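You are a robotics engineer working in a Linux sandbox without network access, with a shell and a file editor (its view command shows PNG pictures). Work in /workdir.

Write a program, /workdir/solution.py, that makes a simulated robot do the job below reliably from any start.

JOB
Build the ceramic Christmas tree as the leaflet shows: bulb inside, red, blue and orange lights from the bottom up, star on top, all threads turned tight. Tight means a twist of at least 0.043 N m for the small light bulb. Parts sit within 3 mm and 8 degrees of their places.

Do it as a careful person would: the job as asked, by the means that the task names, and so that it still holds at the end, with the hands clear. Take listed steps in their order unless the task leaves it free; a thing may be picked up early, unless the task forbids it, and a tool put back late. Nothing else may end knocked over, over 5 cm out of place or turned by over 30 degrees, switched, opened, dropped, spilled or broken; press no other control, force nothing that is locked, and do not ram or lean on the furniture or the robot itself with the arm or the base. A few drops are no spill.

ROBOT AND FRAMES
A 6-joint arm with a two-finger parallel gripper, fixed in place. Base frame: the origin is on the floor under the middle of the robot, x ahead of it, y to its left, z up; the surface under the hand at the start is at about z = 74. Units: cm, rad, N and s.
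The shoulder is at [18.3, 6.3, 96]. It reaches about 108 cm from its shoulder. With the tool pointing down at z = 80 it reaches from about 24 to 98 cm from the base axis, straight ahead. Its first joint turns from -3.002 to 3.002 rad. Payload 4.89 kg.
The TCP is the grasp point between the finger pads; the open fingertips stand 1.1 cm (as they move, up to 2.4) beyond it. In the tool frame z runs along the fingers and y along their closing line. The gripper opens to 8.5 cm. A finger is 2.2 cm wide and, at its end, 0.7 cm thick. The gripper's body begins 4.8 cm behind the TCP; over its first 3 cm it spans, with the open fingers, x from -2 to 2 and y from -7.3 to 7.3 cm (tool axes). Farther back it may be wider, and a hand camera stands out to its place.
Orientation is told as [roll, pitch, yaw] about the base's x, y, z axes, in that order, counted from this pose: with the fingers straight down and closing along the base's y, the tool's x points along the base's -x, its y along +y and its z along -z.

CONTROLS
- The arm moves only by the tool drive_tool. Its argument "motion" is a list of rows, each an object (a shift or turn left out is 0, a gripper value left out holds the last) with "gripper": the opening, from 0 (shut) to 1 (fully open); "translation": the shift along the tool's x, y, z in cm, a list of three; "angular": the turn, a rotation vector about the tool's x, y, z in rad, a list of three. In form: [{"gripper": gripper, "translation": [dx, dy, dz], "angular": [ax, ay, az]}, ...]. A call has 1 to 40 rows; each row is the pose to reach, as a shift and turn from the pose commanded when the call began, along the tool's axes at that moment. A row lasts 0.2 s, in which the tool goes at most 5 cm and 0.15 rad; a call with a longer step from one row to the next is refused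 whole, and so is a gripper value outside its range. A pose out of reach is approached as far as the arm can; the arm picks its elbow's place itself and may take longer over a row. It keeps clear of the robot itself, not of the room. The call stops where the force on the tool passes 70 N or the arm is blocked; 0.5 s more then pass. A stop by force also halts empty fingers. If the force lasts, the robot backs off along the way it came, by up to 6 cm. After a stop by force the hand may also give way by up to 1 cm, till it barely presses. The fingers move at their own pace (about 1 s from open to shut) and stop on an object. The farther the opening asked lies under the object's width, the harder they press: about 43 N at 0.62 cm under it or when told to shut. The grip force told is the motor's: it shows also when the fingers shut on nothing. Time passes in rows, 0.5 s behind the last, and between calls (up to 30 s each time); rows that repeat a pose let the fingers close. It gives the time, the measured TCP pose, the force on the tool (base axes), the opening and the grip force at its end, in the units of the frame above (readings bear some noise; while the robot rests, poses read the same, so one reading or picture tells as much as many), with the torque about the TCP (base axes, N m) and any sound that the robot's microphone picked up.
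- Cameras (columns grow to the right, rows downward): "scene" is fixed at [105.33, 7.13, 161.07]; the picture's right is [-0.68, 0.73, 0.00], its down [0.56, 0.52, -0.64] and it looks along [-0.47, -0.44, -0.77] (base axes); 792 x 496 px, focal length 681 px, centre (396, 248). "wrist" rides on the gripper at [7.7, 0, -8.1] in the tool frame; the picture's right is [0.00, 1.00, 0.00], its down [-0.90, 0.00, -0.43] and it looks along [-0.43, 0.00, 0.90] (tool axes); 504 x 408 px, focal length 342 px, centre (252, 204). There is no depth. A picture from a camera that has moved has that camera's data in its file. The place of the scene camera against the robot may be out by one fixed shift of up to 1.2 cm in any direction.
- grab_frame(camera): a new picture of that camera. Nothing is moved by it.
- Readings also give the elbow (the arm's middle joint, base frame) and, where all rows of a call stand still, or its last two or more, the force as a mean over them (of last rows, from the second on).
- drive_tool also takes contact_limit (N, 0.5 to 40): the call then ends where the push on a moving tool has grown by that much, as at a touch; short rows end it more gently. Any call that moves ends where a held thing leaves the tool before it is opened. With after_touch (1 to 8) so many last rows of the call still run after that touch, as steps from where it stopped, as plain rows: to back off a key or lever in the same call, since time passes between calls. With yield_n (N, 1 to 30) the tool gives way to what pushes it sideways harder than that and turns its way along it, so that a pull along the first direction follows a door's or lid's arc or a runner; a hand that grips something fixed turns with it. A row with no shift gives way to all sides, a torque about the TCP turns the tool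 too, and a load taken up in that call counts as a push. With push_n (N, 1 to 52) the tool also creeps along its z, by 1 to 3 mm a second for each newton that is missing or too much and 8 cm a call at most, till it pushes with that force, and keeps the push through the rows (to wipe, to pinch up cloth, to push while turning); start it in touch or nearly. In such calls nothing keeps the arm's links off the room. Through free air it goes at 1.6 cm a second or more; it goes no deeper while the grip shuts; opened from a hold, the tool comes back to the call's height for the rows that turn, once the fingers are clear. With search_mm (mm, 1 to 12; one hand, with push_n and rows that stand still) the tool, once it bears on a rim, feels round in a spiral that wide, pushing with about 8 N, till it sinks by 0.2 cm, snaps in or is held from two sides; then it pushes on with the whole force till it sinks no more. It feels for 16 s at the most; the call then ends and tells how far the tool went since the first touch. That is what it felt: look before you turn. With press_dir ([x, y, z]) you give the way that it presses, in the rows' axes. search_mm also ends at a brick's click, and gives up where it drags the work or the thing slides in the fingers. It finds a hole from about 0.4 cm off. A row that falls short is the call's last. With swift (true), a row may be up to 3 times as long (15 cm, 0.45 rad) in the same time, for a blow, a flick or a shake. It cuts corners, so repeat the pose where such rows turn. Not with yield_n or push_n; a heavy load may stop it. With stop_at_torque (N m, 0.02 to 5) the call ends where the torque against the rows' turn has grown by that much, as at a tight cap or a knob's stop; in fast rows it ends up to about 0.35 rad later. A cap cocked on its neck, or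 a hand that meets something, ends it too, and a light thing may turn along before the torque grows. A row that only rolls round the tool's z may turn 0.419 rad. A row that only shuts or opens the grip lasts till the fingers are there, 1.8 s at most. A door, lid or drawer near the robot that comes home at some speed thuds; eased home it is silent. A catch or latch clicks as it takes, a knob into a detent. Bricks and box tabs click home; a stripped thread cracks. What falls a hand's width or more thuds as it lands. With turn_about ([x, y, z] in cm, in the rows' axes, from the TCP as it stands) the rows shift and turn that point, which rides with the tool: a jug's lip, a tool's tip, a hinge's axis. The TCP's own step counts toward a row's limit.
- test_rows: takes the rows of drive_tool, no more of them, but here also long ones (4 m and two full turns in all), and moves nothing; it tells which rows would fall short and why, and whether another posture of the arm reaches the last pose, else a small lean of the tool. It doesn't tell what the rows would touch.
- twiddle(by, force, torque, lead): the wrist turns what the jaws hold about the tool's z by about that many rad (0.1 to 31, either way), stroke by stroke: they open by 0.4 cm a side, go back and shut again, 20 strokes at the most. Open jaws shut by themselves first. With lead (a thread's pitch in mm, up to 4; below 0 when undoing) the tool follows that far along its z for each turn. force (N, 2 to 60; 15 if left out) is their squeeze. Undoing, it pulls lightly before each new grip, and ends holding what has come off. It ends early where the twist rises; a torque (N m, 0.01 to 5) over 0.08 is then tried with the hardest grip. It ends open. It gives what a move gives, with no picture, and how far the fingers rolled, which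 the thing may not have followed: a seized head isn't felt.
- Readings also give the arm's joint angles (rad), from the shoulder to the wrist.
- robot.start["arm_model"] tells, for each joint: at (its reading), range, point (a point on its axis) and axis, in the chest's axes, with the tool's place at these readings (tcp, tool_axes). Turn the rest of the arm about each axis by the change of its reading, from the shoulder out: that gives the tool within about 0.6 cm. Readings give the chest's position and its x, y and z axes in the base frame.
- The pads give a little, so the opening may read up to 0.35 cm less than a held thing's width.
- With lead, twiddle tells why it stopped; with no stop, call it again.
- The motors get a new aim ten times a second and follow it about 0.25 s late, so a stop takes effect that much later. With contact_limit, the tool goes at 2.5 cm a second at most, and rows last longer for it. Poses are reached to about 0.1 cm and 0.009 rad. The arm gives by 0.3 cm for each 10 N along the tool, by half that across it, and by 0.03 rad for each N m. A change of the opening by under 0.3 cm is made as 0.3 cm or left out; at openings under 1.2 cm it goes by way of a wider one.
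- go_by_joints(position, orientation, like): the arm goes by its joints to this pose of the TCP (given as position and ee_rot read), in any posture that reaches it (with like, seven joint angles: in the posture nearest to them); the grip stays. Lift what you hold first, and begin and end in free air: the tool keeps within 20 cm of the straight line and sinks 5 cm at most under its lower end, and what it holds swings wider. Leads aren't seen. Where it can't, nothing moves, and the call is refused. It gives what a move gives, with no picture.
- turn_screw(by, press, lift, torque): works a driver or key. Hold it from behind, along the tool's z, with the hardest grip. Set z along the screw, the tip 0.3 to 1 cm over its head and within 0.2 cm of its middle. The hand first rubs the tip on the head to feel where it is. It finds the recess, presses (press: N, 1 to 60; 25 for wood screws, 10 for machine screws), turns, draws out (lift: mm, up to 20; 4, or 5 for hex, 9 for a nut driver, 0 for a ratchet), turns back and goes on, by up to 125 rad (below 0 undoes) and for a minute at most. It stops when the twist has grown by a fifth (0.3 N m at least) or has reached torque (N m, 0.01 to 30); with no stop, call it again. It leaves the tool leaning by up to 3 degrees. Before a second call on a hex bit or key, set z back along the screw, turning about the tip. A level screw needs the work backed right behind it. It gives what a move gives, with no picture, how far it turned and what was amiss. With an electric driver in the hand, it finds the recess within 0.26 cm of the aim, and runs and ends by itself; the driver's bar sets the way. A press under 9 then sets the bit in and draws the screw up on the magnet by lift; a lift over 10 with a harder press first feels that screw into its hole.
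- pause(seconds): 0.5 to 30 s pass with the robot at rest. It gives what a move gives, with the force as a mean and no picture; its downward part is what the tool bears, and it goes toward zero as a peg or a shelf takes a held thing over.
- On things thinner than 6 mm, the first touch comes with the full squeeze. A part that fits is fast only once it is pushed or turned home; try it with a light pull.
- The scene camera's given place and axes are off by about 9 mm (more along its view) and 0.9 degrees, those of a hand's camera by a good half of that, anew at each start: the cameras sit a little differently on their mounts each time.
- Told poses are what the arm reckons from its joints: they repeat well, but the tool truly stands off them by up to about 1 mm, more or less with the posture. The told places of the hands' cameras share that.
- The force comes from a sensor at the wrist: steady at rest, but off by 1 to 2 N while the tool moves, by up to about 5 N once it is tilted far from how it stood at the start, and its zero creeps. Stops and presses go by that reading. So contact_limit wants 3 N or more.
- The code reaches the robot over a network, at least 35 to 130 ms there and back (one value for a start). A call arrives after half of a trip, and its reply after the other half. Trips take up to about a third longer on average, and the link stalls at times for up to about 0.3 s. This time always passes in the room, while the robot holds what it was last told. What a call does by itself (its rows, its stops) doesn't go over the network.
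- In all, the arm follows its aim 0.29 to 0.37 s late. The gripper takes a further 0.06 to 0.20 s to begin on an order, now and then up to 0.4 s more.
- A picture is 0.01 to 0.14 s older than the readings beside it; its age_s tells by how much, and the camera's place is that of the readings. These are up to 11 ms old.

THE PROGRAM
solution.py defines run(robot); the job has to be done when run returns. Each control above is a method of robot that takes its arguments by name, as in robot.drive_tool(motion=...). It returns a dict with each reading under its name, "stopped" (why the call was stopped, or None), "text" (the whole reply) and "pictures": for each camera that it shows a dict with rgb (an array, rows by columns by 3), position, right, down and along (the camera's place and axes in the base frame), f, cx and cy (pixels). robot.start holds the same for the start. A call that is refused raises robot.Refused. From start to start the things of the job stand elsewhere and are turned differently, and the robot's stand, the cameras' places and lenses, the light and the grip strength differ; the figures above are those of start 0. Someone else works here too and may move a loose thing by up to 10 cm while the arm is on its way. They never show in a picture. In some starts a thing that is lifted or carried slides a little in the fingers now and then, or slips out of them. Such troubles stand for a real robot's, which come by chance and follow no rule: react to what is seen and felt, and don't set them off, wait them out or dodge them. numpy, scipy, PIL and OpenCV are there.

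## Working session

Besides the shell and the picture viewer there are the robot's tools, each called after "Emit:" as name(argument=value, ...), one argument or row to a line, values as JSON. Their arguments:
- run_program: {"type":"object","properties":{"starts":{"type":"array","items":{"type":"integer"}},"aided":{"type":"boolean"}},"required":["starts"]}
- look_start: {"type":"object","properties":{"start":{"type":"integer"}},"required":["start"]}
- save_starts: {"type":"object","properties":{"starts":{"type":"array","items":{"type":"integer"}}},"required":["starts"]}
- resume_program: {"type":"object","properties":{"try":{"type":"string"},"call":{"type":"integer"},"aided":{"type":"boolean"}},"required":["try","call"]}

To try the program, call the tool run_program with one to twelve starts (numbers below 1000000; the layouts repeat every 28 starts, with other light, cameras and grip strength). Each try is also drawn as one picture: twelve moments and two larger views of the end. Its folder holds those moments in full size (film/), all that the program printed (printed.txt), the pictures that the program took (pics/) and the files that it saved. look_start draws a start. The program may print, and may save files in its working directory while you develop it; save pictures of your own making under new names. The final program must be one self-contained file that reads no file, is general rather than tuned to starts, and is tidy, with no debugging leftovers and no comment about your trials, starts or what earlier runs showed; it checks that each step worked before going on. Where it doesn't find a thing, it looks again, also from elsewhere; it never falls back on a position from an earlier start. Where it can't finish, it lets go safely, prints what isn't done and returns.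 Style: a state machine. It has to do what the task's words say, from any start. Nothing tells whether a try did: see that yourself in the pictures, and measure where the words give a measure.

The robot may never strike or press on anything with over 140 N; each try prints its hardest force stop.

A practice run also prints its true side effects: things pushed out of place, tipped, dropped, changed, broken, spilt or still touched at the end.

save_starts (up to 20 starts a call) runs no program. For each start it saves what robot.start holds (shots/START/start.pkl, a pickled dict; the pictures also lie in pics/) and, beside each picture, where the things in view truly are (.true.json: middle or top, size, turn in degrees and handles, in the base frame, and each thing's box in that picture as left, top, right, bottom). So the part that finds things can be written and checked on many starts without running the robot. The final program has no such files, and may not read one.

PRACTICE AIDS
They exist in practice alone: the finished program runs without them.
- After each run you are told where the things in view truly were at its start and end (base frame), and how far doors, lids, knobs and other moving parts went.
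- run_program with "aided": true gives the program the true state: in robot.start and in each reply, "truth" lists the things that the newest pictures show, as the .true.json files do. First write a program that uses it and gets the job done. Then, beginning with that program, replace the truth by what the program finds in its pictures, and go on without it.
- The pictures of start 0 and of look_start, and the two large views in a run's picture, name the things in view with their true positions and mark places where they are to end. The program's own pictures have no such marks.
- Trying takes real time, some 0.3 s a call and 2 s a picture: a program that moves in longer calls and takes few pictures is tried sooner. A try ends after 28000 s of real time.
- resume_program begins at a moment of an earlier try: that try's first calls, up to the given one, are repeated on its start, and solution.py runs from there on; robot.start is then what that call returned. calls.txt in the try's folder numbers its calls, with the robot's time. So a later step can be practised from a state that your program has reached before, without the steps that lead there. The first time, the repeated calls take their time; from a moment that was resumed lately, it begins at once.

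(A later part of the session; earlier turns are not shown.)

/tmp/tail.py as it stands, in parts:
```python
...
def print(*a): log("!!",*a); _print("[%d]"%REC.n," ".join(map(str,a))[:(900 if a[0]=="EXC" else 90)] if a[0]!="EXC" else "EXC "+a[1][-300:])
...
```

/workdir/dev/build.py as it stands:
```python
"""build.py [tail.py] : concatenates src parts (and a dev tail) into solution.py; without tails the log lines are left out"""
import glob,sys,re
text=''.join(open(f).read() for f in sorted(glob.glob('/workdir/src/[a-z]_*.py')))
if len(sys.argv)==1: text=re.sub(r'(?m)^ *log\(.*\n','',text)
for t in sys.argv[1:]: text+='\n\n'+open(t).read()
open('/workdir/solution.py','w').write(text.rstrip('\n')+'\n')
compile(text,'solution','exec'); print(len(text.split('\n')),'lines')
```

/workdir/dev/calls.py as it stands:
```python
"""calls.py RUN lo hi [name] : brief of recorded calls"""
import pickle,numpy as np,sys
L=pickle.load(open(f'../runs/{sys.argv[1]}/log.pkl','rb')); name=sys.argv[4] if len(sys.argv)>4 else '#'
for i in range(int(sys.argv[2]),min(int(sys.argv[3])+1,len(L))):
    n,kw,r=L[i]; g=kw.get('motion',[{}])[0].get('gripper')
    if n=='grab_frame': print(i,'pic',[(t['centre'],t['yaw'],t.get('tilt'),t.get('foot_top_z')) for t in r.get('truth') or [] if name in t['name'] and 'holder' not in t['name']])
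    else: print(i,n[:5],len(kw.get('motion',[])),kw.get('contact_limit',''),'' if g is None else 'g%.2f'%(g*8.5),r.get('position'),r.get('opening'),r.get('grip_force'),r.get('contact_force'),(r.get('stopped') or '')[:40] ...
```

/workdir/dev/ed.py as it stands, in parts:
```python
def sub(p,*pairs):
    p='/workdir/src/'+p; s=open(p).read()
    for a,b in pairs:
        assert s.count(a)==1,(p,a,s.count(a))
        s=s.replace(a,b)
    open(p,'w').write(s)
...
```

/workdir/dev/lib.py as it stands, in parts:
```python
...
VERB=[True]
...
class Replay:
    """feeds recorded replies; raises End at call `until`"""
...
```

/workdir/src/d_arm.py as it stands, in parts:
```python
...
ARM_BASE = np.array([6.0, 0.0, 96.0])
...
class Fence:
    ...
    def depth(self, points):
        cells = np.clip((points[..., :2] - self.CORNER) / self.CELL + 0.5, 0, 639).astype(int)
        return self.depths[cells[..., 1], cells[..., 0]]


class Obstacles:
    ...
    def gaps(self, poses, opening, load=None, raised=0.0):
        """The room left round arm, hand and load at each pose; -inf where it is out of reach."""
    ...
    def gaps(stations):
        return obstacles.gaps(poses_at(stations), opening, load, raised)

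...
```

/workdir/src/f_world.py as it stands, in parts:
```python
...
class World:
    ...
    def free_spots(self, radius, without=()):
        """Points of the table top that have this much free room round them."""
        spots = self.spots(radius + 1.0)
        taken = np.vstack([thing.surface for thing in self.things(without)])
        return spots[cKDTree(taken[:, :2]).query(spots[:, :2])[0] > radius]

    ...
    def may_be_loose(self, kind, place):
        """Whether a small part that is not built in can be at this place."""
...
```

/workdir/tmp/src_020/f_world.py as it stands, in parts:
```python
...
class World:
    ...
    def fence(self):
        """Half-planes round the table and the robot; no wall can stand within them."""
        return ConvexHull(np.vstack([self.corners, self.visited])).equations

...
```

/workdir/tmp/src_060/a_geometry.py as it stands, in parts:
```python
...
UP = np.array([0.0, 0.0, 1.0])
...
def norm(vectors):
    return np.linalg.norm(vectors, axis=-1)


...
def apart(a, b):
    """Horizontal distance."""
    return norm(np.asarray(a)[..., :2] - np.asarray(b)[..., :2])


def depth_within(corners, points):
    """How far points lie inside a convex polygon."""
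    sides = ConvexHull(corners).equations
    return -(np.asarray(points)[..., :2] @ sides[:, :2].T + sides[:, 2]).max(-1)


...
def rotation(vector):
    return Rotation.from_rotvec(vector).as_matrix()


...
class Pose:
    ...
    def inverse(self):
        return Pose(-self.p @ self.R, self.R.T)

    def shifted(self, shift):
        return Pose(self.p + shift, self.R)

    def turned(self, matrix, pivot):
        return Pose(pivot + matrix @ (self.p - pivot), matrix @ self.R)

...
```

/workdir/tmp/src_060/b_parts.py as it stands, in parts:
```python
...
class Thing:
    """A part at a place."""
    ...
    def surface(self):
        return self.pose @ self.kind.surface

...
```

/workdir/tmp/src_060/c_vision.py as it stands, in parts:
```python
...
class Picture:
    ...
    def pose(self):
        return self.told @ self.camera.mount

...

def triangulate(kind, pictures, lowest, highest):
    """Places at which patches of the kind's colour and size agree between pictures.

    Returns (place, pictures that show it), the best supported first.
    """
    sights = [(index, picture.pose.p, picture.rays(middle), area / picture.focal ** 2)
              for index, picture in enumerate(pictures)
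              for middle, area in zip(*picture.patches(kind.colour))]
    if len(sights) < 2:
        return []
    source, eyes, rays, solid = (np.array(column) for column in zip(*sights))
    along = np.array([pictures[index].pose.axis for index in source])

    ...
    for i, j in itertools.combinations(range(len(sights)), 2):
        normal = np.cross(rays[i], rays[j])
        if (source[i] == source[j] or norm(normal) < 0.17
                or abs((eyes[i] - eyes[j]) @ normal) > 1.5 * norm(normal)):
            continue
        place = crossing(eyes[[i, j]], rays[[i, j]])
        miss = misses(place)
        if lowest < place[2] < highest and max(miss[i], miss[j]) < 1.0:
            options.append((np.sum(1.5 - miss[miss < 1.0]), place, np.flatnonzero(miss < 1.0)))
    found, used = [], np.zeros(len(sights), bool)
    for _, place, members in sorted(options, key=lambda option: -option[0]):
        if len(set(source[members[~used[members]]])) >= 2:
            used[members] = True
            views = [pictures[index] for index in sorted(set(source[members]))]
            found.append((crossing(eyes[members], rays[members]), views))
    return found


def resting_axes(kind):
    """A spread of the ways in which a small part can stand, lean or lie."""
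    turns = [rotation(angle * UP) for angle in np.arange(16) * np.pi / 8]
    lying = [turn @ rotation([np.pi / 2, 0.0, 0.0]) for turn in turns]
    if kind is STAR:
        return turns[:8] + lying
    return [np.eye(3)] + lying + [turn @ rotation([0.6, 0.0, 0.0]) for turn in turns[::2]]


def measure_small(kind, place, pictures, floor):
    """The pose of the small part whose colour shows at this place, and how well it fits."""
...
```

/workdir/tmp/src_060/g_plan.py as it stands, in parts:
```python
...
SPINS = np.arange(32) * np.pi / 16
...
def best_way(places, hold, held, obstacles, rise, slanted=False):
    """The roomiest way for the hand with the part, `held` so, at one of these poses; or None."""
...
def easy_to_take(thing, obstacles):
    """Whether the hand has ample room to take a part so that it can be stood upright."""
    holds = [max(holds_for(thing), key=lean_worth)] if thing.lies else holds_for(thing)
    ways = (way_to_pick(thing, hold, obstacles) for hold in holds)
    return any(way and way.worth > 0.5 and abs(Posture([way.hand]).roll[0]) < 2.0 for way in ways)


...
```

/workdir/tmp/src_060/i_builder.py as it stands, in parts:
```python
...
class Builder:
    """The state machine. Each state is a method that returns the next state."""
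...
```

View /tmp/a.png

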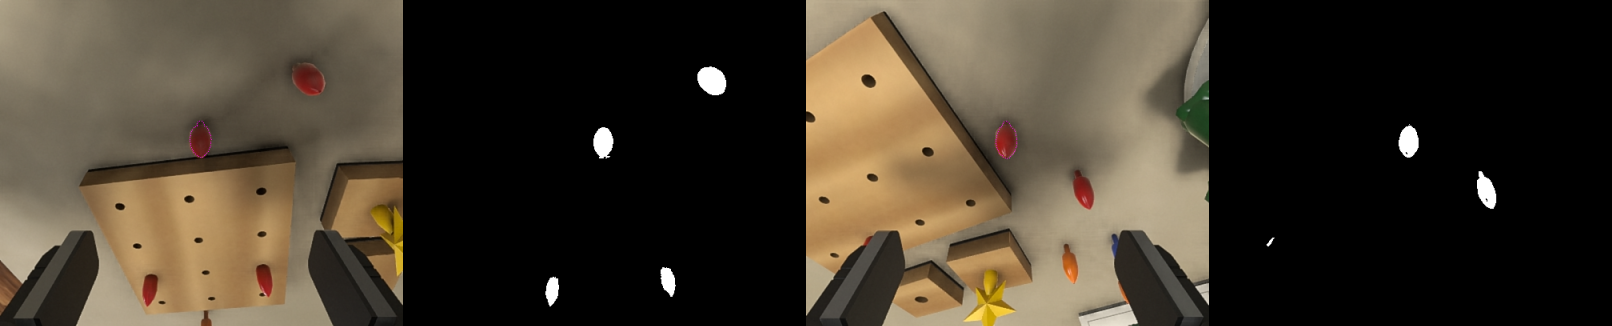

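```bash
cd /workdir/dev; python - <<'E'
from ed import *
sub('c_vision.py',("""            options.append((np.sum(1.5 - miss[miss < 1.0]), place, np.flatnonzero(miss < 1.0)))
""","""            support = np.sum(1.5 - miss[miss < 1.0]) - 0.06 * min(place[2] - lowest, 8.0)
            options.append((support, place, np.flatnonzero(miss < 1.0)))
"""),("""    Returns (place, pictures that show it), the best supported first.
""","""    Returns (place, pictures that show it). Of pairings that are equally good the lower is taken.
"""))
E
cat > q38.py <<'E'
"""replay with old src; at each find_loose compare against new triangulate"""
from lib import *
import lib
src=open('/workdir/src/c_vision.py').read(); src=src[src.index('def triangulate'):src.index('def resting_axes')].replace('def triangulate','def tri_new')
exec(src,lib.__dict__)
old=lib.triangulate
for run in sys.argv[1:]:
    r=Replay(run); b=Builder(r); VERB[0]=False; n=[0,0]
    def tri(kind,pics,lo,hi):
        A=old(kind,pics,lo,hi); B=lib.tri_new(kind,pics,lo,hi); n[0]+=1
        onlyA=[p for p,_ in A if all(norm(p-q)>0.3 for q,_ in B)]; onlyB=[p for p,_ in B if all(norm(p-q)>0.3 for q,_ in A)]
        onlyA=[p for p in onlyA if b.world.may_be_loose(kind,p)]; onlyB=[p for p in onlyB if b.world.may_be_loose(kind,p)]
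        if onlyA or onlyB:
            sh=lambda L,S:[(p.round(1).tolist(),round(measure_small(kind,p,[v for q,v in S if q is p][0],b.world.table)[1],2)) for p in L]
            n[1]+=1; print(run,r.n,kind.name,len(pics),'old',sh(onlyA,A),'new',sh(onlyB,B))
        return A
    lib.triangulate=tri
    try: b.run()
    except End: pass
    print(run,n)
E
(SRC=/workdir/tmp/src_060 python q38.py 061_start1061 061_start1121 061_start1149 > /tmp/o1 2>&1 &  SRC=/workdir/tmp/src_060 python q38.py 061_start1140 061_start1018 061_start1085 > /tmp/o2 2>&1; wait); cat /tmp/o1 /tmp/o2 | cut -c1-250
```

```text
061_start1061 180 red light 2 old [([55.4, -28.7, 81.8], np.float64(0.37))] new [([55.0, -32.0, 76.3], np.float64(0.98)), ([61.0, -29.2, 76.1], np.float64(0.97))]
fit_light: the red light is not where it was
fit_light: no free way for the arm
The tree is built.
061_start1061 [105, 1]
061_start1121 381 orange light 2 old [([62.1, -46.6, 81.1], np.float64(0.34))] new [([61.8, -47.9, 76.2], np.float64(1.0))]
The tree is built.
061_start1121 [105, 1]
The tree is built.
061_start1149 [105, 0]
The tree is built.
061_start1140 [100, 0]
move_foot: the foot is not where it was
The tree is built.
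061_start1018 [95, 0]
The tree is built.
061_start1085 [80, 0]
```

```bash
cd /workdir; python dev/build.py /workdir/dev/rec.py; cp -r src tmp/src_062
```

```text
2678 lines
```

Emit:
run_program(
  starts=[325],
)

```text
start 325: the program ran to its end; ended at 1154 s after 524 calls; force stops 0; side effects: none; picture: runs/062_start325/film.png
truly, at the start (base frame, cm): ceramic tree foot middle [80.5, -58.3, 76.8], turned 86.0 degrees; ceramic tree middle [103.4, -42.7, 83.9], turned -44.0 degrees; red peg light middle [61.7, -37.1, 75.9], turned 177.0 degrees; red peg light middle [65.4, -49.8, 75.9], turned 72.0 degrees; red peg light middle [74.7, -42.9, 75.9], turned -41.0 degrees; red peg light middle [75.8, -38.2, 75.9], turned -14.0 degrees; blue peg light middle [35.7, -51.3, 75.9], turned -61.0 degrees; blue peg light middle [33.4, -40.0, 75.9], turned 169.0 degrees; blue peg light middle [71.4, -46.7, 75.9], turned 166.0 degrees; blue peg light middle [61.5, -32.8, 75.9], turned -54.0 degrees; orange peg light middle [28.1, -30.7, 75.9], turned -112.0 degrees; orange peg light middle [68.5, -53.3, 75.9], turned 5.0 degrees; orange peg light middle [52.2, -68.4, 75.9], turned 67.0 degrees; orange peg light middle [71.4, -36.0, 75.9], turned 151.0 degrees; tree star middle [59.1, -59.0, 78.1], turned -162.0 degrees; small light bulb middle [38.4, -29.1, 75.1], turned 55.0 degrees
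truly, at the end (base frame, cm): ceramic tree foot middle [74.7, -34.5, 76.8], turned 97.0 degrees; ceramic tree middle [74.7, -34.7, 87.5], turned -15.0 degrees; red peg light middle [76.9, -26.7, 81.9], turned 106.0 degrees; red peg light middle [66.7, -32.6, 81.9], turned 102.0 degrees; red peg light middle [72.5, -42.7, 81.9], turned 91.0 degrees; red peg light middle [82.8, -36.8, 81.9], turned -156.0 degrees; blue peg light middle [73.9, -28.5, 86.9], turned 1.0 degrees; blue peg light middle [68.5, -35.5, 86.9], turned -35.0 degrees; blue peg light middle [75.6, -41.0, 86.9], turned -120.0 degrees; blue peg light middle [81.0, -33.8, 86.9], turned 178.0 degrees; orange peg light middle [72.5, -30.9, 91.5], turned -26.0 degrees; orange peg light middle [78.6, -32.4, 91.5], turned -101.0 degrees; orange peg light middle [70.9, -36.9, 91.5], turned 164.0 degrees; orange peg light middle [77.0, -38.5, 91.5], turned -48.0 degrees; tree star middle [74.8, -34.6, 99.6], turned 165.0 degrees; star holder middle [59.1, -59.0, 75.0], turned -162.0 degrees
[524] The tree is built.
cpu 76 calls 524
```

Emit:
run_program(
  starts=[326,327,328,329,330,331,332,333,334,335,336,337],
)

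```text
start 326: the program ran to its end; ended at 1153 s after 502 calls; force stops 0; side effects: none; picture: runs/063_start326/film.png
truly, at the start (base frame, cm): ceramic tree foot middle [70.5, -51.7, 76.8], turned 177.0 degrees; ceramic tree middle [92.6, -53.9, 83.9], turned 88.0 degrees; red peg light middle [38.0, -68.6, 75.9], turned 71.0 degrees; red peg light middle [61.6, -38.3, 75.9], turned -25.0 degrees; red peg light middle [50.3, -69.3, 75.9], turned 109.0 degrees; red peg light middle [69.1, -61.8, 75.9], turned -155.0 degrees; blue peg light middle [39.9, -76.9, 75.9], turned 156.0 degrees; blue peg light middle [60.9, -34.5, 75.9], turned 102.0 degrees; blue peg light middle [71.3, -71.4, 75.9], turned 56.0 degrees; blue peg light middle [55.8, -35.6, 75.9], turned -96.0 degrees; orange peg light middle [41.7, -70.6, 75.9], turned 154.0 degrees; orange peg light middle [60.4, -65.6, 75.9], turned 172.0 degrees; orange peg light middle [58.7, -43.9, 75.9], turned 55.0 degrees; orange peg light middle [50.3, -32.4, 75.9], turned 111.0 degrees; tree star middle [45.0, -63.1, 78.1], turned 171.0 degrees; small light bulb middle [26.7, -48.9, 75.1], turned -83.0 degrees
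truly, at the end (base frame, cm): ceramic tree foot middle [62.3, -51.4, 76.8], turned 165.0 degrees; ceramic tree middle [62.4, -51.3, 87.5], turned 60.0 degrees; red peg light middle [55.2, -47.2, 81.9], turned 131.0 degrees; red peg light middle [58.2, -58.6, 81.9], turned 79.0 degrees; red peg light middle [66.6, -44.1, 81.9], turned 57.0 degrees; red peg light middle [69.6, -55.5, 81.9], turned -89.0 degrees; blue peg light middle [63.2, -45.1, 86.9], turned 138.0 degrees; blue peg light middle [56.2, -50.5, 86.9], turned 139.0 degrees; blue peg light middle [61.5, -57.6, 86.9], turned 172.0 degrees; blue peg light middle [68.7, -52.1, 86.9], turned 123.0 degrees; orange peg light middle [61.2, -47.1, 91.5], turned 147.0 degrees; orange peg light middle [58.1, -52.5, 91.5], turned -117.0 degrees; orange peg light middle [63.5, -55.5, 91.5], turned -133.0 degrees; orange peg light middle [66.7, -50.2, 91.5], turned -8.0 degrees; tree star middle [62.3, -51.3, 99.6], turned 150.0 degrees; peg light holder middle [41.5, -48.5, 75.0], turned 180.0 degrees
[502] The tree is built.
cpu 81 calls 502

start 327: the program ran to its end; ended at 1048 s after 453 calls; force stops 0; side effects: none; picture: runs/063_start327/film.png
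truly, at the start (base frame, cm): ceramic tree foot middle [58.0, -40.1, 76.8], turned -82.0 degrees; ceramic tree middle [84.4, -39.7, 83.9], turned -59.0 degrees; red peg light middle [33.5, -67.3, 75.9], turned 148.0 degrees; red peg light middle [35.6, -57.2, 75.9], turned 77.0 degrees; red peg light middle [66.6, -51.1, 75.9], turned -21.0 degrees; red peg light middle [24.5, -66.4, 75.9], turned -173.0 degrees; blue peg light middle [58.8, -55.6, 75.9], turned -48.0 degrees; blue peg light middle [46.9, -45.4, 75.9], turned -65.0 degrees; blue peg light middle [16.8, -68.8, 75.9], turned 112.0 degrees; blue peg light middle [35.5, -61.0, 75.9], turned 18.0 degrees; orange peg light middle [19.5, -28.4, 75.9], turned 69.0 degrees; orange peg light middle [55.4, -50.8, 75.9], turned 168.0 degrees; orange peg light middle [45.4, -42.2, 75.9], turned -172.0 degrees; orange peg light middle [48.2, -65.6, 75.9], turned 156.0 degrees; tree star middle [43.7, -58.6, 78.1], turned 161.0 degrees; small light bulb middle [56.9, -61.4, 75.1], turned -129.0 degrees
truly, at the end (base frame, cm): ceramic tree foot middle [58.1, -40.0, 76.8], turned -88.0 degrees; ceramic tree middle [58.2, -40.0, 87.5], turned -30.0 degrees; red peg light middle [51.0, -35.9, 81.9], turned -163.0 degrees; red peg light middle [62.4, -32.7, 81.9], turned 37.0 degrees; red peg light middle [54.1, -47.2, 81.9], turned -6.0 degrees; red peg light middle [65.4, -44.1, 81.9], turned 68.0 degrees; blue peg light middle [64.5, -40.8, 86.9], turned 158.0 degrees; blue peg light middle [59.0, -33.7, 86.9], turned -128.0 degrees; blue peg light middle [57.5, -46.2, 86.9], turned -76.0 degrees; blue peg light middle [52.0, -39.2, 86.9], turned 89.0 degrees; orange peg light middle [62.5, -38.8, 91.5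], turned 141.0 degrees; orange peg light middle [59.4, -44.1, 91.5], turned -31.0 degrees; orange peg light middle [57.1, -35.7, 91.5], turned 158.0 degrees; orange peg light middle [54.0, -41.1, 91.5], turned -121.0 degrees; tree star middle [58.3, -39.9, 99.6], turned 151.0 degrees; star holder middle [43.7, -58.6, 75.0], turned 161.0 degrees
[453] The tree is built.
cpu 80 calls 453

start 328: the program ran to its end; ended at 1350 s after 631 calls; force stops 0; side effects: none; picture: runs/063_start328/film.png
truly, at the start (base frame, cm): ceramic tree foot middle [65.2, -60.9, 76.8], turned -173.0 degrees; ceramic tree middle [87.1, -53.7, 83.9], turned 168.0 degrees; red peg light middle [54.3, -58.6, 75.9], turned -18.0 degrees; red peg light middle [52.4, -63.8, 75.9], turned 30.0 degrees; red peg light middle [49.0, -74.5, 75.9], turned -41.0 degrees; red peg light middle [20.9, -62.8, 75.9], turned -58.0 degrees; blue peg light middle [20.9, -51.5, 75.9], turned 2.0 degrees; blue peg light middle [50.1, -57.7, 75.9], turned -11.0 degrees; blue peg light middle [51.9, -46.9, 75.9], turned -62.0 degrees; blue peg light middle [60.2, -45.3, 75.9], turned 162.0 degrees; orange peg light middle [38.3, -61.4, 76.6], turned 87.0 degrees; orange peg light middle [62.1, -74.6, 75.9], turned -52.0 degrees; orange peg light middle [45.3, -43.0, 75.9], turned 131.0 degrees; orange peg light middle [28.6, -78.8, 75.9], turned -90.0 degrees; tree star middle [42.3, -68.0, 78.1], turned 152.0 degrees; small light bulb middle [19.9, -39.7, 75.1], turned -58.0 degrees
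truly, at the end (base frame, cm): ceramic tree foot middle [61.8, -52.9, 76.8], turned -175.0 degrees; ceramic tree middle [61.9, -52.9, 87.5], turned 151.0 degrees; red peg light middle [69.1, -56.9, 81.9], turned -164.0 degrees; red peg light middle [57.8, -60.1, 81.9], turned 118.0 degrees; red peg light middle [54.7, -48.8, 81.9], turned -9.0 degrees; red peg light middle [66.0, -45.7, 81.9], turned -76.0 degrees; blue peg light middle [55.7, -52.1, 86.9], turned 96.0 degrees; blue peg light middle [62.7, -46.7, 86.9], turned -75.0 degrees; blue peg light middle [61.2, -59.1, 86.9], turned 77.0 degrees; blue peg light middle [68.1, -53.6, 86.9], turned -16.0 degrees; orange peg light middle [63.1, -57.1, 91.5], turned -123.0 degrees; orange peg light middle [66.1, -51.7, 91.5], turned -161.0 degrees; orange peg light middle [57.7, -54.0, 91.5], turned -157.0 degrees; orange peg light middle [60.8, -48.7, 91.5], turned -86.0 degrees; tree star middle [61.9, -52.8, 99.6], turned 150.0 degrees; star holder middle [42.3, -68.0, 75.0], turned 152.0 degrees
[631] The tree is built.
cpu 91 calls 631

start 329: the program ran to its end; ended at 1026 s after 463 calls; force stops 0; side effects: none; picture: runs/063_start329/film.png
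truly, at the start (base frame, cm): ceramic tree foot middle [60.8, -53.6, 76.8], turned -82.0 degrees; ceramic tree middle [90.5, -48.9, 83.9], turned -175.0 degrees; red peg light middle [40.4, -28.7, 75.9], turned -6.0 degrees; red peg light middle [37.8, -32.1, 75.9], turned 46.0 degrees; red peg light middle [54.9, -34.2, 75.9], turned 63.0 degrees; red peg light middle [33.5, -27.4, 75.9], turned -56.0 degrees; blue peg light middle [71.4, -29.9, 75.9], turned -6.0 degrees; blue peg light middle [62.6, -42.3, 75.9], turned -34.0 degrees; blue peg light middle [48.6, -76.3, 75.9], turned 115.0 degrees; blue peg light middle [72.3, -40.6, 75.9], turned -8.0 degrees; orange peg light middle [22.8, -47.0, 75.9], turned -102.0 degrees; orange peg light middle [54.6, -41.6, 75.9], turned -175.0 degrees; orange peg light middle [75.8, -51.1, 75.9], turned 116.0 degrees; orange peg light middle [61.2, -36.3, 75.9], turned 21.0 degrees; tree star middle [46.2, -56.8, 78.1], turned -175.0 degrees; small light bulb middle [48.8, -30.7, 75.1], turned 148.0 degrees
truly, at the end (base frame, cm): ceramic tree foot middle [60.6, -53.6, 76.8], turned -89.0 degrees; ceramic tree middle [60.6, -53.7, 87.5], turned 148.0 degrees; red peg light middle [53.5, -49.4, 81.9], turned 17.0 degrees; red peg light middle [65.0, -46.6, 81.9], turned -9.0 degrees; red peg light middle [56.3, -60.7, 81.9], turned 165.0 degrees; red peg light middle [67.7, -58.0, 81.9], turned -161.0 degrees; blue peg light middle [54.4, -52.7, 86.9], turned 17.0 degrees; blue peg light middle [59.7, -59.9, 86.9], turned 103.0 degrees; blue peg light middle [61.7, -47.5, 86.9], turned 84.0 degrees; blue peg light middle [66.8, -54.7, 86.9], turned -152.0 degrees; orange peg light middle [59.6, -49.4, 91.5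], turned -8.0 degrees; orange peg light middle [64.8, -52.7, 91.5], turned 76.0 degrees; orange peg light middle [56.3, -54.7, 91.5], turned 174.0 degrees; orange peg light middle [61.6, -57.9, 91.5], turned 171.0 degrees; tree star middle [60.6, -53.7, 99.6], turned 148.0 degrees; star holder middle [46.2, -56.8, 75.0], turned -175.0 degrees
[463] The tree is built.
cpu 77 calls 463

start 330: the program ran to its end; ended at 1053 s after 447 calls; force stops 0; side effects: none; picture: runs/063_start330/film.png
truly, at the start (base frame, cm): ceramic tree foot middle [62.7, -44.1, 76.8], turned 114.0 degrees; ceramic tree middle [87.5, -57.6, 83.9], turned -178.0 degrees; red peg light middle [27.8, -62.2, 75.9], turned 103.0 degrees; red peg light middle [68.8, -60.2, 75.9], turned 163.0 degrees; red peg light middle [53.1, -58.4, 75.9], turned 36.0 degrees; red peg light middle [49.9, -66.2, 75.9], turned 77.0 degrees; blue peg light middle [43.6, -39.0, 75.9], turned -36.0 degrees; blue peg light middle [28.8, -82.3, 75.9], turned -83.0 degrees; blue peg light middle [74.8, -56.5, 75.9], turned 82.0 degrees; blue peg light middle [43.7, -52.4, 75.9], turned 74.0 degrees; orange peg light middle [18.1, -52.3, 75.9], turned -166.0 degrees; orange peg light middle [33.2, -40.3, 75.9], turned 4.0 degrees; orange peg light middle [45.0, -69.1, 75.9], turned 55.0 degrees; orange peg light middle [44.8, -43.4, 75.9], turned 117.0 degrees; tree star middle [35.3, -68.7, 78.1], turned -177.0 degrees; small light bulb middle [58.7, -60.5, 75.1], turned 153.0 degrees
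truly, at the end (base frame, cm): ceramic tree middle [62.7, -44.2, 87.5], turned 151.0 degrees; red peg light middle [70.0, -48.3, 81.9], turned 174.0 degrees; red peg light middle [66.7, -37.0, 81.9], turned 67.0 degrees; red peg light middle [55.4, -40.1, 81.9], turned 57.0 degrees; red peg light middle [58.6, -51.5, 81.9], turned -156.0 degrees; blue peg light middle [56.5, -43.5, 86.9], turned 13.0 degrees; blue peg light middle [62.0, -50.5, 86.9], turned 79.0 degrees; blue peg light middle [68.9, -44.9, 86.9], turned -139.0 degrees; blue peg light middle [63.5, -38.0, 86.9], turned 43.0 degrees; orange peg light middle [61.5, -40.0, 91.5], turned -151.0 degrees; orange peg light middle [63.9, -48.5, 91.5], turned 178.0 degrees; orange peg light middle [58.4, -45.4, 91.5], turned 137.0 degrees; orange peg light middle [66.9, -43.1, 91.5], turned 8.0 degrees; tree star middle [62.7, -44.2, 99.6], turned 150.0 degrees
[447] The tree is built.
cpu 77 calls 447

start 331: the program ran to its end; ended at 1306 s after 580 calls; force stops 0; side effects: none; picture: runs/063_start331/film.png
truly, at the start (base frame, cm): ceramic tree foot middle [71.4, -52.9, 76.8], turned 165.0 degrees; ceramic tree middle [95.1, -50.9, 83.9], turned -159.0 degrees; red peg light middle [29.7, -51.6, 75.9], turned -77.0 degrees; red peg light middle [47.6, -79.1, 75.9], turned 33.0 degrees; red peg light middle [61.1, -37.4, 75.9], turned -133.0 degrees; red peg light middle [35.4, -31.8, 75.9], turned -13.0 degrees; blue peg light middle [75.9, -41.5, 75.9], turned 118.0 degrees; blue peg light middle [34.2, -52.4, 75.9], turned 177.0 degrees; blue peg light middle [56.3, -76.7, 75.9], turned 39.0 degrees; blue peg light middle [64.0, -68.2, 75.9], turned -127.0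 degrees; orange peg light middle [31.8, -39.4, 75.9], turned 170.0 degrees; orange peg light middle [82.2, -68.3, 75.9], turned -179.0 degrees; orange peg light middle [69.9, -36.9, 75.9], turned 116.0 degrees; orange peg light middle [49.8, -58.0, 75.9], turned 92.0 degrees; tree star middle [51.0, -64.7, 78.1], turned -174.0 degrees; small light bulb middle [70.2, -69.5, 75.1], turned 13.0 degrees
truly, at the end (base frame, cm): ceramic tree foot middle [64.7, -44.9, 76.8], turned 158.0 degrees; ceramic tree middle [64.7, -45.0, 87.5], turned 150.0 degrees; red peg light middle [68.9, -37.8, 81.9], turned -73.0 degrees; red peg light middle [57.5, -40.7, 81.9], turned 71.0 degrees; red peg light middle [60.5, -52.1, 81.9], turned -55.0 degrees; red peg light middle [71.8, -49.2, 81.9], turned -133.0 degrees; blue peg light middle [63.9, -51.2, 86.9], turned 32.0 degrees; blue peg light middle [58.5, -44.1, 86.9], turned -67.0 degrees; blue peg light middle [65.6, -38.8, 86.9], turned 9.0 degrees; blue peg light middle [70.9, -45.9, 86.9], turned 101.0 degrees; orange peg light middle [60.4, -46.1, 91.5], turned -39.0 degrees; orange peg light middle [63.6, -40.7, 91.5], turned 117.0 degrees; orange peg light middle [65.8, -49.2, 91.5], turned -105.0 degrees; orange peg light middle [69.0, -43.9, 91.5], turned 17.0 degrees; tree star middle [64.7, -44.9, 99.6], turned 150.0 degrees; peg light holder middle [46.5, -48.5, 75.0], turned -180.0 degrees
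[167] place_tree: the tree is not where it was
[580] The tree is built.
cpu 101 calls 580

start 332: the program ran to its end; ended at 1095 s after 500 calls; force stops 0; side effects: none; picture: runs/063_start332/film.png
truly, at the start (base frame, cm): ceramic tree foot middle [67.6, -42.4, 76.8], turned 92.0 degrees; ceramic tree middle [75.8, -64.5, 83.9], turned -96.0 degrees; red peg light middle [33.7, -39.0, 75.9], turned -4.0 degrees; red peg light middle [34.5, -87.8, 75.9], turned 162.0 degrees; red peg light middle [45.5, -42.4, 75.9], turned -31.0 degrees; red peg light middle [56.5, -49.1, 75.9], turned 15.0 degrees; blue peg light middle [16.5, -41.4, 75.9], turned 77.0 degrees; blue peg light middle [60.0, -57.0, 75.9], turned 38.0 degrees; blue peg light middle [43.4, -61.9, 75.9], turned 166.0 degrees; blue peg light middle [18.9, -50.6, 75.9], turned 163.0 degrees; orange peg light middle [15.6, -58.9, 75.9], turned 145.0 degrees; orange peg light middle [31.9, -81.8, 75.9], turned 18.0 degrees; orange peg light middle [39.9, -39.3, 75.9], turned -4.0 degrees; orange peg light middle [44.4, -50.2, 75.9], turned -160.0 degrees; tree star middle [38.7, -70.7, 78.1], turned 178.0 degrees; small light bulb middle [14.5, -71.6, 75.1], turned -24.0 degrees
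truly, at the end (base frame, cm): ceramic tree foot middle [67.6, -42.4, 76.8], turned 92.0 degrees; ceramic tree middle [67.5, -42.3, 87.5], turned -105.0 degrees; red peg light middle [75.6, -44.5, 81.9], turned -132.0 degrees; red peg light middle [69.6, -34.4, 81.9], turned 135.0 degrees; red peg light middle [59.5, -40.2, 81.9], turned 4.0 degrees; red peg light middle [65.4, -50.4, 81.9], turned 123.0 degrees; blue peg light middle [73.8, -41.5, 86.9], turned -6.0 degrees; blue peg light middle [68.4, -48.6, 86.9], turned -167.0 degrees; blue peg light middle [66.7, -36.1, 86.9], turned 150.0 degrees; blue peg light middle [61.2, -43.2, 86.9], turned -100.0 degrees; orange peg light middle [65.3, -38.6, 91.5], turned -151.0 degrees; orange peg light middle [71.3, -40.2, 91.5], turned -53.0 degrees; orange peg light middle [63.7, -44.6, 91.5], turned 92.0 degrees; orange peg light middle [69.7, -46.2, 91.5], turned 27.0 degrees; tree star middle [67.5, -42.3, 99.6], turned 169.0 degrees
[500] The tree is built.
cpu 73 calls 500

start 333: the program ran to its end; ended at 1273 s after 584 calls; force stops 0; side effects: none; picture: runs/063_start333/film.png
truly, at the start (base frame, cm): ceramic tree foot middle [58.7, -14.4, 76.8], turned 3.0 degrees; ceramic tree middle [57.8, 13.7, 83.9], turned 112.0 degrees; red peg light middle [57.8, -25.3, 75.9], turned -76.0 degrees; red peg light middle [61.0, -29.2, 75.9], turned 4.0 degrees; red peg light middle [54.9, -32.0, 75.9], turned 179.0 degrees; red peg light middle [47.3, -15.3, 75.9], turned 158.0 degrees; blue peg light middle [38.1, -49.4, 75.9], turned 6.0 degrees; blue peg light middle [39.7, -18.8, 75.9], turned -113.0 degrees; blue peg light middle [69.6, -28.6, 75.9], turned 136.0 degrees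; blue peg light middle [75.3, -19.0, 75.9], turned -81.0 degrees; orange peg light middle [75.5, -29.4, 75.9], turned 24.0 degrees; orange peg light middle [36.9, -35.9, 75.9], turned -135.0 degrees; orange peg light middle [52.2, -56.4, 75.9], turned -86.0 degrees; orange peg light middle [68.9, -32.9, 75.9], turned 175.0 degrees; tree star middle [67.0, -39.8, 78.1], turned -95.0 degrees; small light bulb middle [77.0, -47.8, 75.1], turned 65.0 degrees
truly, at the end (base frame, cm): ceramic tree foot middle [58.7, -14.4, 76.8], turned -4.0 degrees; ceramic tree middle [58.7, -14.5, 87.5], turned 75.0 degrees; red peg light middle [66.7, -16.5, 81.9], turned 96.0 degrees; red peg light middle [60.8, -6.5, 81.9], turned -114.0 degrees; red peg light middle [50.7, -12.4, 81.9], turned -150.0 degrees; red peg light middle [56.6, -22.5, 81.9], turned -65.0 degrees; blue peg light middle [52.5, -15.4, 86.9], turned 82.0 degrees; blue peg light middle [59.6, -20.7, 86.9], turned 97.0 degrees; blue peg light middle [57.9, -8.3, 86.9], turned 64.0 degrees; blue peg light middle [65.0, -13.7, 86.9], turned -140.0 degrees; orange peg light middle [62.5, -12.3, 91.5], turned -92.0 degrees; orange peg light middle [60.9, -18.3, 91.5], turned 52.0 degrees; orange peg light middle [54.9, -16.7, 91.5], turned 0.0 degrees; orange peg light middle [56.5, -10.7, 91.5], turned 161.0 degrees; tree star middle [58.8, -14.5, 99.6], turned -15.0 degrees; tree leaflet middle [90.5, -14.6, 87.3], turned -86.0 degrees
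[106] insert_bulb: the bulb is not where it was
[584] The tree is built.
cpu 111 calls 584

start 334: the program ran to its end; ended at 1158 s after 525 calls; force stops 0; side effects: none; picture: runs/063_start334/film.png
truly, at the start (base frame, cm): ceramic tree foot middle [77.6, -45.7, 76.8], turned -87.0 degrees; ceramic tree middle [102.5, -46.0, 83.9], turned 123.0 degrees; red peg light middle [29.1, -38.3, 75.9], turned 177.0 degrees; red peg light middle [70.2, -57.8, 75.9], turned 176.0 degrees; red peg light middle [41.7, -64.7, 75.9], turned -88.0 degrees; red peg light middle [71.6, -26.8, 75.9], turned -159.0 degrees; blue peg light middle [64.0, -45.5, 75.9], turned -129.0 degrees; blue peg light middle [51.1, -60.1, 75.9], turned 132.0 degrees; blue peg light middle [79.7, -30.6, 75.9], turned -124.0 degrees; blue peg light middle [67.3, -36.4, 75.9], turned 118.0 degrees; orange peg light middle [51.7, -52.6, 75.9], turned -120.0 degrees; orange peg light middle [59.4, -42.8, 75.9], turned -60.0 degrees; orange peg light middle [53.0, -40.3, 76.8], turned -165.0 degrees; orange peg light middle [80.3, -61.7, 75.9], turned -8.0 degrees; tree star middle [58.5, -59.4, 78.1], turned 153.0 degrees; small light bulb middle [58.1, -28.4, 75.1], turned 147.0 degrees
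truly, at the end (base frame, cm): ceramic tree foot middle [72.6, -41.1, 76.8], turned -91.0 degrees; ceramic tree middle [72.6, -41.0, 87.5], turned 74.0 degrees; red peg light middle [74.9, -32.9, 81.9], turned -164.0 degrees; red peg light middle [64.6, -38.7, 81.9], turned -144.0 degrees; red peg light middle [80.7, -43.2, 81.9], turned 139.0 degrees; red peg light middle [70.4, -49.0, 81.9], turned -51.0 degrees; blue peg light middle [73.3, -47.2, 86.9], turned 18.0 degrees; blue peg light middle [71.9, -34.7, 86.9], turned 117.0 degrees; blue peg light middle [66.4, -41.7, 86.9], turned -28.0 degrees; blue peg light middle [78.9, -40.2, 86.9], turned -42.0 degrees; orange peg light middle [68.7, -43.1, 91.5], turned -34.0 degrees; orange peg light middle [74.8, -44.9, 91.5], turned 94.0 degrees; orange peg light middle [76.5, -38.8, 91.5], turned 5.0 degrees; orange peg light middle [70.5, -37.1, 91.5], turned -9.0 degrees; tree star middle [72.6, -40.9, 99.6], turned 164.0 degrees; star holder middle [58.5, -59.4, 75.0], turned 153.0 degrees
[525] The tree is built.
cpu 79 calls 525

start 335: the program ran to its end; ended at 1305 s after 596 calls; force stops 0; side effects: none; picture: runs/063_start335/film.png
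truly, at the start (base frame, cm): ceramic tree foot middle [62.6, -56.7, 76.8], turned -177.0 degrees; ceramic tree middle [87.9, -54.3, 83.9], turned -28.0 degrees; red peg light middle [51.5, -60.1, 75.9], turned -1.0 degrees; red peg light middle [40.1, -75.2, 75.9], turned -87.0 degrees; red peg light middle [49.7, -56.7, 75.9], turned 95.0 degrees; red peg light middle [20.0, -50.1, 75.9], turned 117.0 degrees; blue peg light middle [24.6, -64.3, 75.9], turned -32.0 degrees; blue peg light middle [44.0, -39.1, 75.9], turned -20.0 degrees; blue peg light middle [58.7, -46.5, 75.9], turned -178.0 degrees; blue peg light middle [63.9, -43.4, 75.9], turned 133.0 degrees; orange peg light middle [22.9, -75.7, 75.9], turned 20.0 degrees; orange peg light middle [50.8, -51.7, 75.9], turned -127.0 degrees; orange peg light middle [35.0, -44.4, 75.9], turned -55.0 degrees; orange peg light middle [20.6, -58.7, 75.9], turned -85.0 degrees; tree star middle [42.1, -67.7, 78.1], turned 168.0 degrees; small light bulb middle [41.1, -80.3, 75.1], turned 36.0 degrees
truly, at the end (base frame, cm): ceramic tree foot middle [62.9, -51.0, 76.8], turned -162.0 degrees; ceramic tree middle [62.9, -51.0, 87.5], turned -30.0 degrees; red peg light middle [70.2, -55.2, 81.9], turned -171.0 degrees; red peg light middle [55.7, -46.8, 81.9], turned -38.0 degrees; red peg light middle [67.1, -43.8, 81.9], turned 43.0 degrees; blue peg light middle [63.8, -44.7, 86.9], turned -40.0 degrees; blue peg light middle [56.7, -50.2, 86.9], turned 29.0 degrees; blue peg light middle [69.2, -51.8, 86.9], turned -31.0 degrees; orange peg light middle [61.8, -46.7, 91.5], turned 35.0 degrees; orange peg light middle [64.1, -55.3, 91.5], turned 0.0 degrees; orange peg light middle [67.2, -49.9,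 91.5], turned -152.0 degrees; orange peg light middle [58.6, -52.2, 91.5], turned 54.0 degrees; tree star middle [63.0, -51.0, 99.6], turned 150.0 degrees; peg light holder middle [36.5, -53.5, 75.0], turned -180.0 degrees; star holder middle [42.1, -67.7, 75.0], turned 168.0 degrees; tree leaflet middle [71.3, -84.9, 87.3], turned -165.0 degrees
[133] insert_bulb: the fingers did not close on the bulb
[596] The tree is built.
cpu 104 calls 596

start 336: the program ran to its end; ended at 827 s after 337 calls; force stops 0; side effects: none; picture: runs/063_start336/film.png
truly, at the start (base frame, cm): ceramic tree foot middle [69.6, -47.3, 76.8], turned -9.0 degrees; ceramic tree middle [96.2, -47.3, 83.9], turned -98.0 degrees; red peg light middle [56.9, -44.7, 75.9], turned 164.0 degrees; red peg light middle [36.2, -28.6, 75.9], turned -101.0 degrees; red peg light middle [60.5, -36.3, 75.9], turned -114.0 degrees; red peg light middle [30.1, -35.2, 75.9], turned 123.0 degrees; blue peg light middle [22.7, -54.2, 75.9], turned -46.0 degrees; blue peg light middle [30.3, -41.9, 74.6], turned 94.0 degrees; blue peg light middle [73.4, -34.0, 75.9], turned -81.0 degrees; blue peg light middle [55.7, -38.1, 75.9], turned -120.0 degrees; orange peg light middle [57.8, -55.0, 75.9], turned -64.0 degrees; orange peg light middle [29.0, -54.2, 75.9], turned -81.0 degrees; orange peg light middle [59.8, -66.5, 75.9], turned 69.0 degrees; orange peg light middle [47.8, -64.8, 75.9], turned 112.0 degrees; tree star middle [50.9, -56.9, 78.1], turned 167.0 degrees; small light bulb middle [35.6, -66.9, 75.1], turned -138.0 degrees
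truly, at the end (base frame, cm): ceramic tree foot middle [70.7, -41.9, 76.8], turned -11.0 degrees; ceramic tree middle [70.8, -41.9, 87.5], turned -105.0 degrees; red peg light middle [72.9, -33.9, 81.9], turned 103.0 degrees; red peg light middle [78.8, -44.1, 81.9], turned 125.0 degrees; red peg light middle [62.7, -39.7, 81.9], turned -85.0 degrees; blue peg light middle [64.5, -42.7, 86.9], turned 118.0 degrees; blue peg light middle [30.2, -42.0, 74.6], turned 93.0 degrees; blue peg light middle [71.5, -48.2, 86.9], turned 60.0 degrees; blue peg light middle [70.0, -35.6, 86.9], turned -157.0 degrees; orange peg light middle [57.8, -55.0, 75.9], turned -64.0 degrees; orange peg light middle [29.0, -54.2, 75.9], turned -81.0 degrees; orange peg light middle [59.8, -66.5, 75.9], turned 69.0 degrees; orange peg light middle [47.8, -64.8, 75.9], turned 112.0 degrees; tree star middle [50.9, -56.9, 78.1], turned 167.0 degrees; peg light holder middle [41.5, -43.5, 75.0], turned 180.0 degrees
[333] fit_light: there is no free spot for the blue light
[333] put_away: the hand does not get at the board
[333] recover: there is no free spot for the blue light
[333] put_away: the hand does not get at the board
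[333] recover: there is no free spot for the blue light
[333] put_away: the hand does not get at the board
[333] recover: there is no free spot for the blue light
[333] put_away: the hand does not get at the board
[333] recover: there is no free spot for the blue light
[333] put_away: the hand does not get at the board
[333] recover: there is no free spot for the blue light
[333] put_away: the hand does not get at the board
[333] recover: there is no free spot for the blue light
[333] put_away: the hand does not get at the board
[333] give_up: there is no free spot for the blue light
[337] Not done: blue light (place 8), orange light (place 9), orange light (place 10), orange li
cpu 63 calls 337

start 337: the program ran to its end; ended at 1330 s after 618 calls; force stops 0; side effects: none; picture: runs/063_start337/film.png
truly, at the start (base frame, cm): ceramic tree foot middle [64.9, -60.7, 76.8], turned -173.0 degrees; ceramic tree middle [89.8, -62.8, 83.9], turned -72.0 degrees; red peg light middle [61.0, -40.0, 75.9], turned 145.0 degrees; red peg light middle [63.9, -72.9, 75.9], turned 39.0 degrees; red peg light middle [44.5, -66.8, 75.9], turned 138.0 degrees; red peg light middle [51.7, -50.7, 75.9], turned 157.0 degrees; blue peg light middle [53.4, -43.4, 75.9], turned -40.0 degrees; blue peg light middle [66.7, -47.3, 75.9], turned 162.0 degrees; blue peg light middle [49.5, -66.4, 75.9], turned -131.0 degrees; blue peg light middle [53.0, -60.8, 75.9], turned 65.0 degrees; orange peg light middle [57.7, -46.5, 75.9], turned 10.0 degrees; orange peg light middle [57.7, -49.9, 75.9], turned -41.0 degrees; orange peg light middle [61.9, -47.8, 75.9], turned -153.0 degrees; orange peg light middle [46.4, -62.1, 75.9], turned -112.0 degrees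; tree star middle [46.2, -75.2, 78.1], turned 154.0 degrees; small light bulb middle [58.9, -73.8, 75.1], turned 134.0 degrees
truly, at the end (base frame, cm): ceramic tree foot middle [56.8, -58.5, 76.8], turned -172.0 degrees; ceramic tree middle [56.7, -58.5, 87.5], turned -119.0 degrees; red peg light middle [52.7, -65.7, 81.9], turned -109.0 degrees; red peg light middle [60.7, -51.3, 81.9], turned -69.0 degrees; red peg light middle [49.4, -54.5, 81.9], turned 176.0 degrees; red peg light middle [63.9, -62.5, 81.9], turned -1.0 degrees; blue peg light middle [57.5, -52.2, 86.9], turned -81.0 degrees; blue peg light middle [50.4, -57.8, 86.9], turned -137.0 degrees; blue peg light middle [62.9, -59.2, 86.9], turned 88.0 degrees; blue peg light middle [56.0, -64.7, 86.9], turned -143.0 degrees; orange peg light middle [52.5, -59.7, 91.5], turned 82.0 degrees; orange peg light middle [60.9, -57.3, 91.5], turned -139.0 degrees; orange peg light middle [55.5, -54.3, 91.5], turned -150.0 degrees; orange peg light middle [57.9, -62.7, 91.5], turned 71.0 degrees; tree star middle [56.7, -58.4, 99.6], turned 151.0 degrees; star holder middle [46.2, -75.2, 75.0], turned 154.0 degrees
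[618] The tree is built.
cpu 98 calls 618
```

```bash
cd /workdir/dev; tail -32 ../runs/063_start336/log.txt | cut -c1-170 | head -16; python calls.py 063_start336 312 337; cat > q40.py <<'E'
from lib import *
import lib
r=Replay('063_start336',333); b=Builder(r); VERB[0]=False
class Stop(BaseException): pass
def wtr(thing,hold,held,site):
    global A; A=(thing,hold,held,site); raise Stop
orig=b.planner.way_to_rest; b.planner.way_to_rest=wtr
while True:
    try: b.run()
    except Stop: break
thing,hold,held,site=A; w=b.world; kind=thing.kind
print(r.n,'hold',hold.lean,hold.tipped,hold.rakes,hold.contact,hold.opening, 'thing',thing.spot,thing.pose.tilt,thing.surface[:,2].min(), w.table)
pickle.dump(dict(table=w.table,corners=w.corners,stand=w.stand,fitted=w.fitted,things=[(t.kind.name,t.pose.p,t.pose.R) for t in [w.leaflet,w.board,w.foot,w.tree,w.bulb]+w.blocks+w.loose]),open('/workdir/tmp/world_336.pkl','wb'))
pickle.dump((thing.pose.p,thing.pose.R,hold.lean,hold.tipped,hold.contact,held.p,held.R,site),open('/workdir/tmp/hold_336.pkl','wb'))
spots = w.free_spots(4.5); spots = spots[apart(spots, site) > 15.0]; print(len(spots))
costs = (np.abs(apart(spots, ARM_BASE) - 60.0) + 0.3 * apart(spots, thing.spot) + 2.0 * np.maximum(24.0 - w.fence.depth(spots), 0.0) + 2.0 * np.maximum(9.0 - depth_within(w.corners, spots), 0.0))
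obstacles = w.obstacles([thing])
for spot in spots[np.argsort(costs)][:90:3]:
    shift = spot - np.r_[thing.spot[:2], thing.surface[:, 2].min()]
    places = [thing.pose.turned(rotation(turn * UP), thing.spot).shifted(shift) for turn in SPINS[::2]]
    ok=[best_way([p], hold, held, obstacles, 5.0) is not None for p in places]
    ez=[easy_to_take(Thing(kind, p), obstacles) for p in places]
    print(spot,''.join('.x'[int(o)] for o in ok),''.join('.e'[int(o)] for o in ez), obstacles.gaps([p@held.inverse() for p in places],hold.opening).max())
E
python q40.py
```

```text
[294] share 0.68 0.67
[294] held blue light [-0.   -0.01  0.03] turn [-0.01  0.    0.  ]
[296] insert blue light lean 0.4 miss [0.03 0.  ] sunk 1.13/1.15 now [-0.   -0.01] tilt 0.01
[299] STATE decide
[299] STATE fit_light
[315] share 0.65 0.62
[315] held blue light [-0.   -0.02 -0.08] turn [-0.05  0.    0.  ]
[317] insert blue light lean 0.12 miss [0.03 0.  ] sunk 1.28/1.15 now [0.04 0.06] tilt 0.05
[320] STATE decide
[320] STATE fit_light
[333] !! fit_light: there is no free spot for the blue light
[333] STATE recover
[333] !! put_away: the hand does not get at the board
[333] !! recover: there is no free spot for the blue light
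[333] STATE recover
[333] !! put_away: the hand does not get at the board
312 drive 7   [39.3, -37.85, 84.22] 1.28 16.1 [0.0, -0.2, 0.4] 
313 drive 24   [68.0, -47.78, 93.99] 1.28 15.1 [0.7, 1.0, 0.5] 
314 drive 6   [71.64, -48.8, 92.43] 1.28 16.2 [1.0, 1.0, 0.5] 
315 pic []
316 drive 4   [71.52, -49.0, 90.82] 1.28 15.2 [1.0, 1.3, 0.4] 
317 drive 18 4.0  [71.55, -48.95, 88.97] 1.28 15.7 [0.7, 1.2, 1.8] stopped in row 17: the force on the tool
318 drive 2  g2.28 [71.55, -48.95, 88.97] 2.28 0.0 [-0.2, 1.3, 1.2] 
319 drive 6   [71.54, -48.93, 92.4] 2.28 0.0 [1.4, 1.4, 0.4] 
320 pic []
321 drive 17   [33.07, -41.47, 82.27] 2.28 0.1 [0.5, 0.5, 0.4] 
322 drive 2  g8.50 [33.07, -41.47, 82.27] 8.53 0.0 [0.4, 0.7, 0.5] 
323 pic []
324 drive 24   [29.67, -42.33, 83.77] 8.53 0.0 [0.8, 0.7, 0.8] 
325 pic []
326 drive 2  g2.28 [29.67, -42.33, 83.76] 2.28 0.1 [0.1, 0.3, 0.6] 
327 drive 22   [29.9, -42.0, 82.14] 2.28 0.0 [0.5, 0.5, 0.9] 
328 pic []
329 drive 4   [29.79, -42.04, 80.67] 2.28 0.0 [0.7, 0.9, 1.2] 
330 drive 3   [29.88, -41.99, 80.77] 2.28 0.0 [0.6, 0.9, 0.7] 
331 drive 12 5.0  [29.88, -41.98, 76.54] 2.28 0.0 [0.3, 1.1, 0.7] 
332 drive 2  g0.75 [29.88, -41.99, 76.54] 1.24 16.0 [0.2, 0.8, 0.6] 
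333 drive 8   [29.87, -41.95, 82.1] 1.24 16.4 [0.3, 1.0, 0.2] 
334 drive 36 4.0  [29.84, -42.03, 76.53] 1.24 15.8 [0.6, 0.5, 1.4] stopped in row 31: the force on the tool
335 drive 2  g2.28 [29.84, -42.03, 76.53] 2.24 0.0 [0.8, 0.6, 1.0] 
336 drive 8   [29.82, -42.01, 81.55] 2.24 0.0 [0.8, 0.8, 0.8] 
337 drive 14   [26.62, -28.4, 108.92] 2.24 0.3 [0.7, 1.0, 0.8] 
333 hold -1.5707963267948966 False False [0.   0.   2.02] 2.2800000000000002 thing [ 30.   -42.    74.59] 1.5660745373423355 73.95859227714446 73.94886876290313
1766
[ 55.75 -33.    73.95] ................ .eee.....eee.... 0.1172358857301265
[ 55.75 -36.    73.95] ................ .eee......ee.... 0.1172358857301265
[ 57.25 -34.5   73.95] ................ .ee.......ee.... 0.1172358857301265
[ 57.25 -31.5   73.95] ................ .ee......eee.... 0.1172358857301265
[ 28.75 -61.5   73.95] ................ ....eeeeee...... 0.1172358857301265
[ 58.75 -31.5   73.95] ................ .ee.......ee.... 0.1172358857301265
[ 25.75 -58.5   73.95] ................ .....eee........ -1.4000000000000004
[ 27.25 -46.5   73.95] ................ ....eeeeee...... -0.907750511169434
[ 24.25 -57.    73.95] ................ .....ee..e...... -2.4000000000000004
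[ 27.25 -45.    73.95] ................ ....eeeeee...... -0.8015502929687504
[ 49.75 -31.5   73.95] ................ eeeeee..eeee.... 0.1172358857301265
[ 55.75 -30.    73.95] ................ .eeee...eeee.... 0.1172358857301265
[ 48.25 -31.5   73.95] ................ eeeeeee.eeee.... 0.1172358857301265
[ 27.25 -63.    73.95] ................ ....eeeeee...... -0.20310058593750036
[ 25.75 -48.    73.95] ................ .....eeeee...... -2.104649925231934
[ 30.25 -66.    73.95] ................ ....e..eee...... 0.1172358857301265
[ 52.75 -30.    73.95] ................ .eeeee..eeee.... 0.1172358857301265
[ 45.25 -31.5   73.95] ................ eeeeeeeeeeee.... 0.1172358857301265
[ 24.25 -60.    73.95] ................ .....eeeee...... -2.4000000000000004
[ 27.25 -64.5   73.95] ................ ....eeeeee...... 0.09224948883056605
[ 43.75 -31.5   73.95] ................ .eeeeeeeeeee.... 0.1172358857301265
[ 34.75 -66.    73.95] ................ ...e...eee...... 0.1172358857301265
[ 25.75 -63.    73.95] ................ .....eeeee...... -1.2031005859375004
[ 49.75 -30.    73.95] ................ eeeeeee.eeee.... 0.1172358857301265
[ 31.75 -67.5   73.95] ................ ....e..eee...... 0.1172358857301265
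[ 24.25 -61.5   73.95] ................ .....eeeee...... -2.4000000000000004
[ 27.25 -66.    73.95] ................ ....ee.eee...... 0.09999999999999964
[ 40.75 -31.5   73.95] ................ ..eeeeeeeee..... 0.1172358857301265
[ 22.75 -60.    73.95] ................ .....eeeee...... -3.4000000000000004
[ 25.75 -64.5   73.95] ................ .....eeeee...... -1.006200218200684
```

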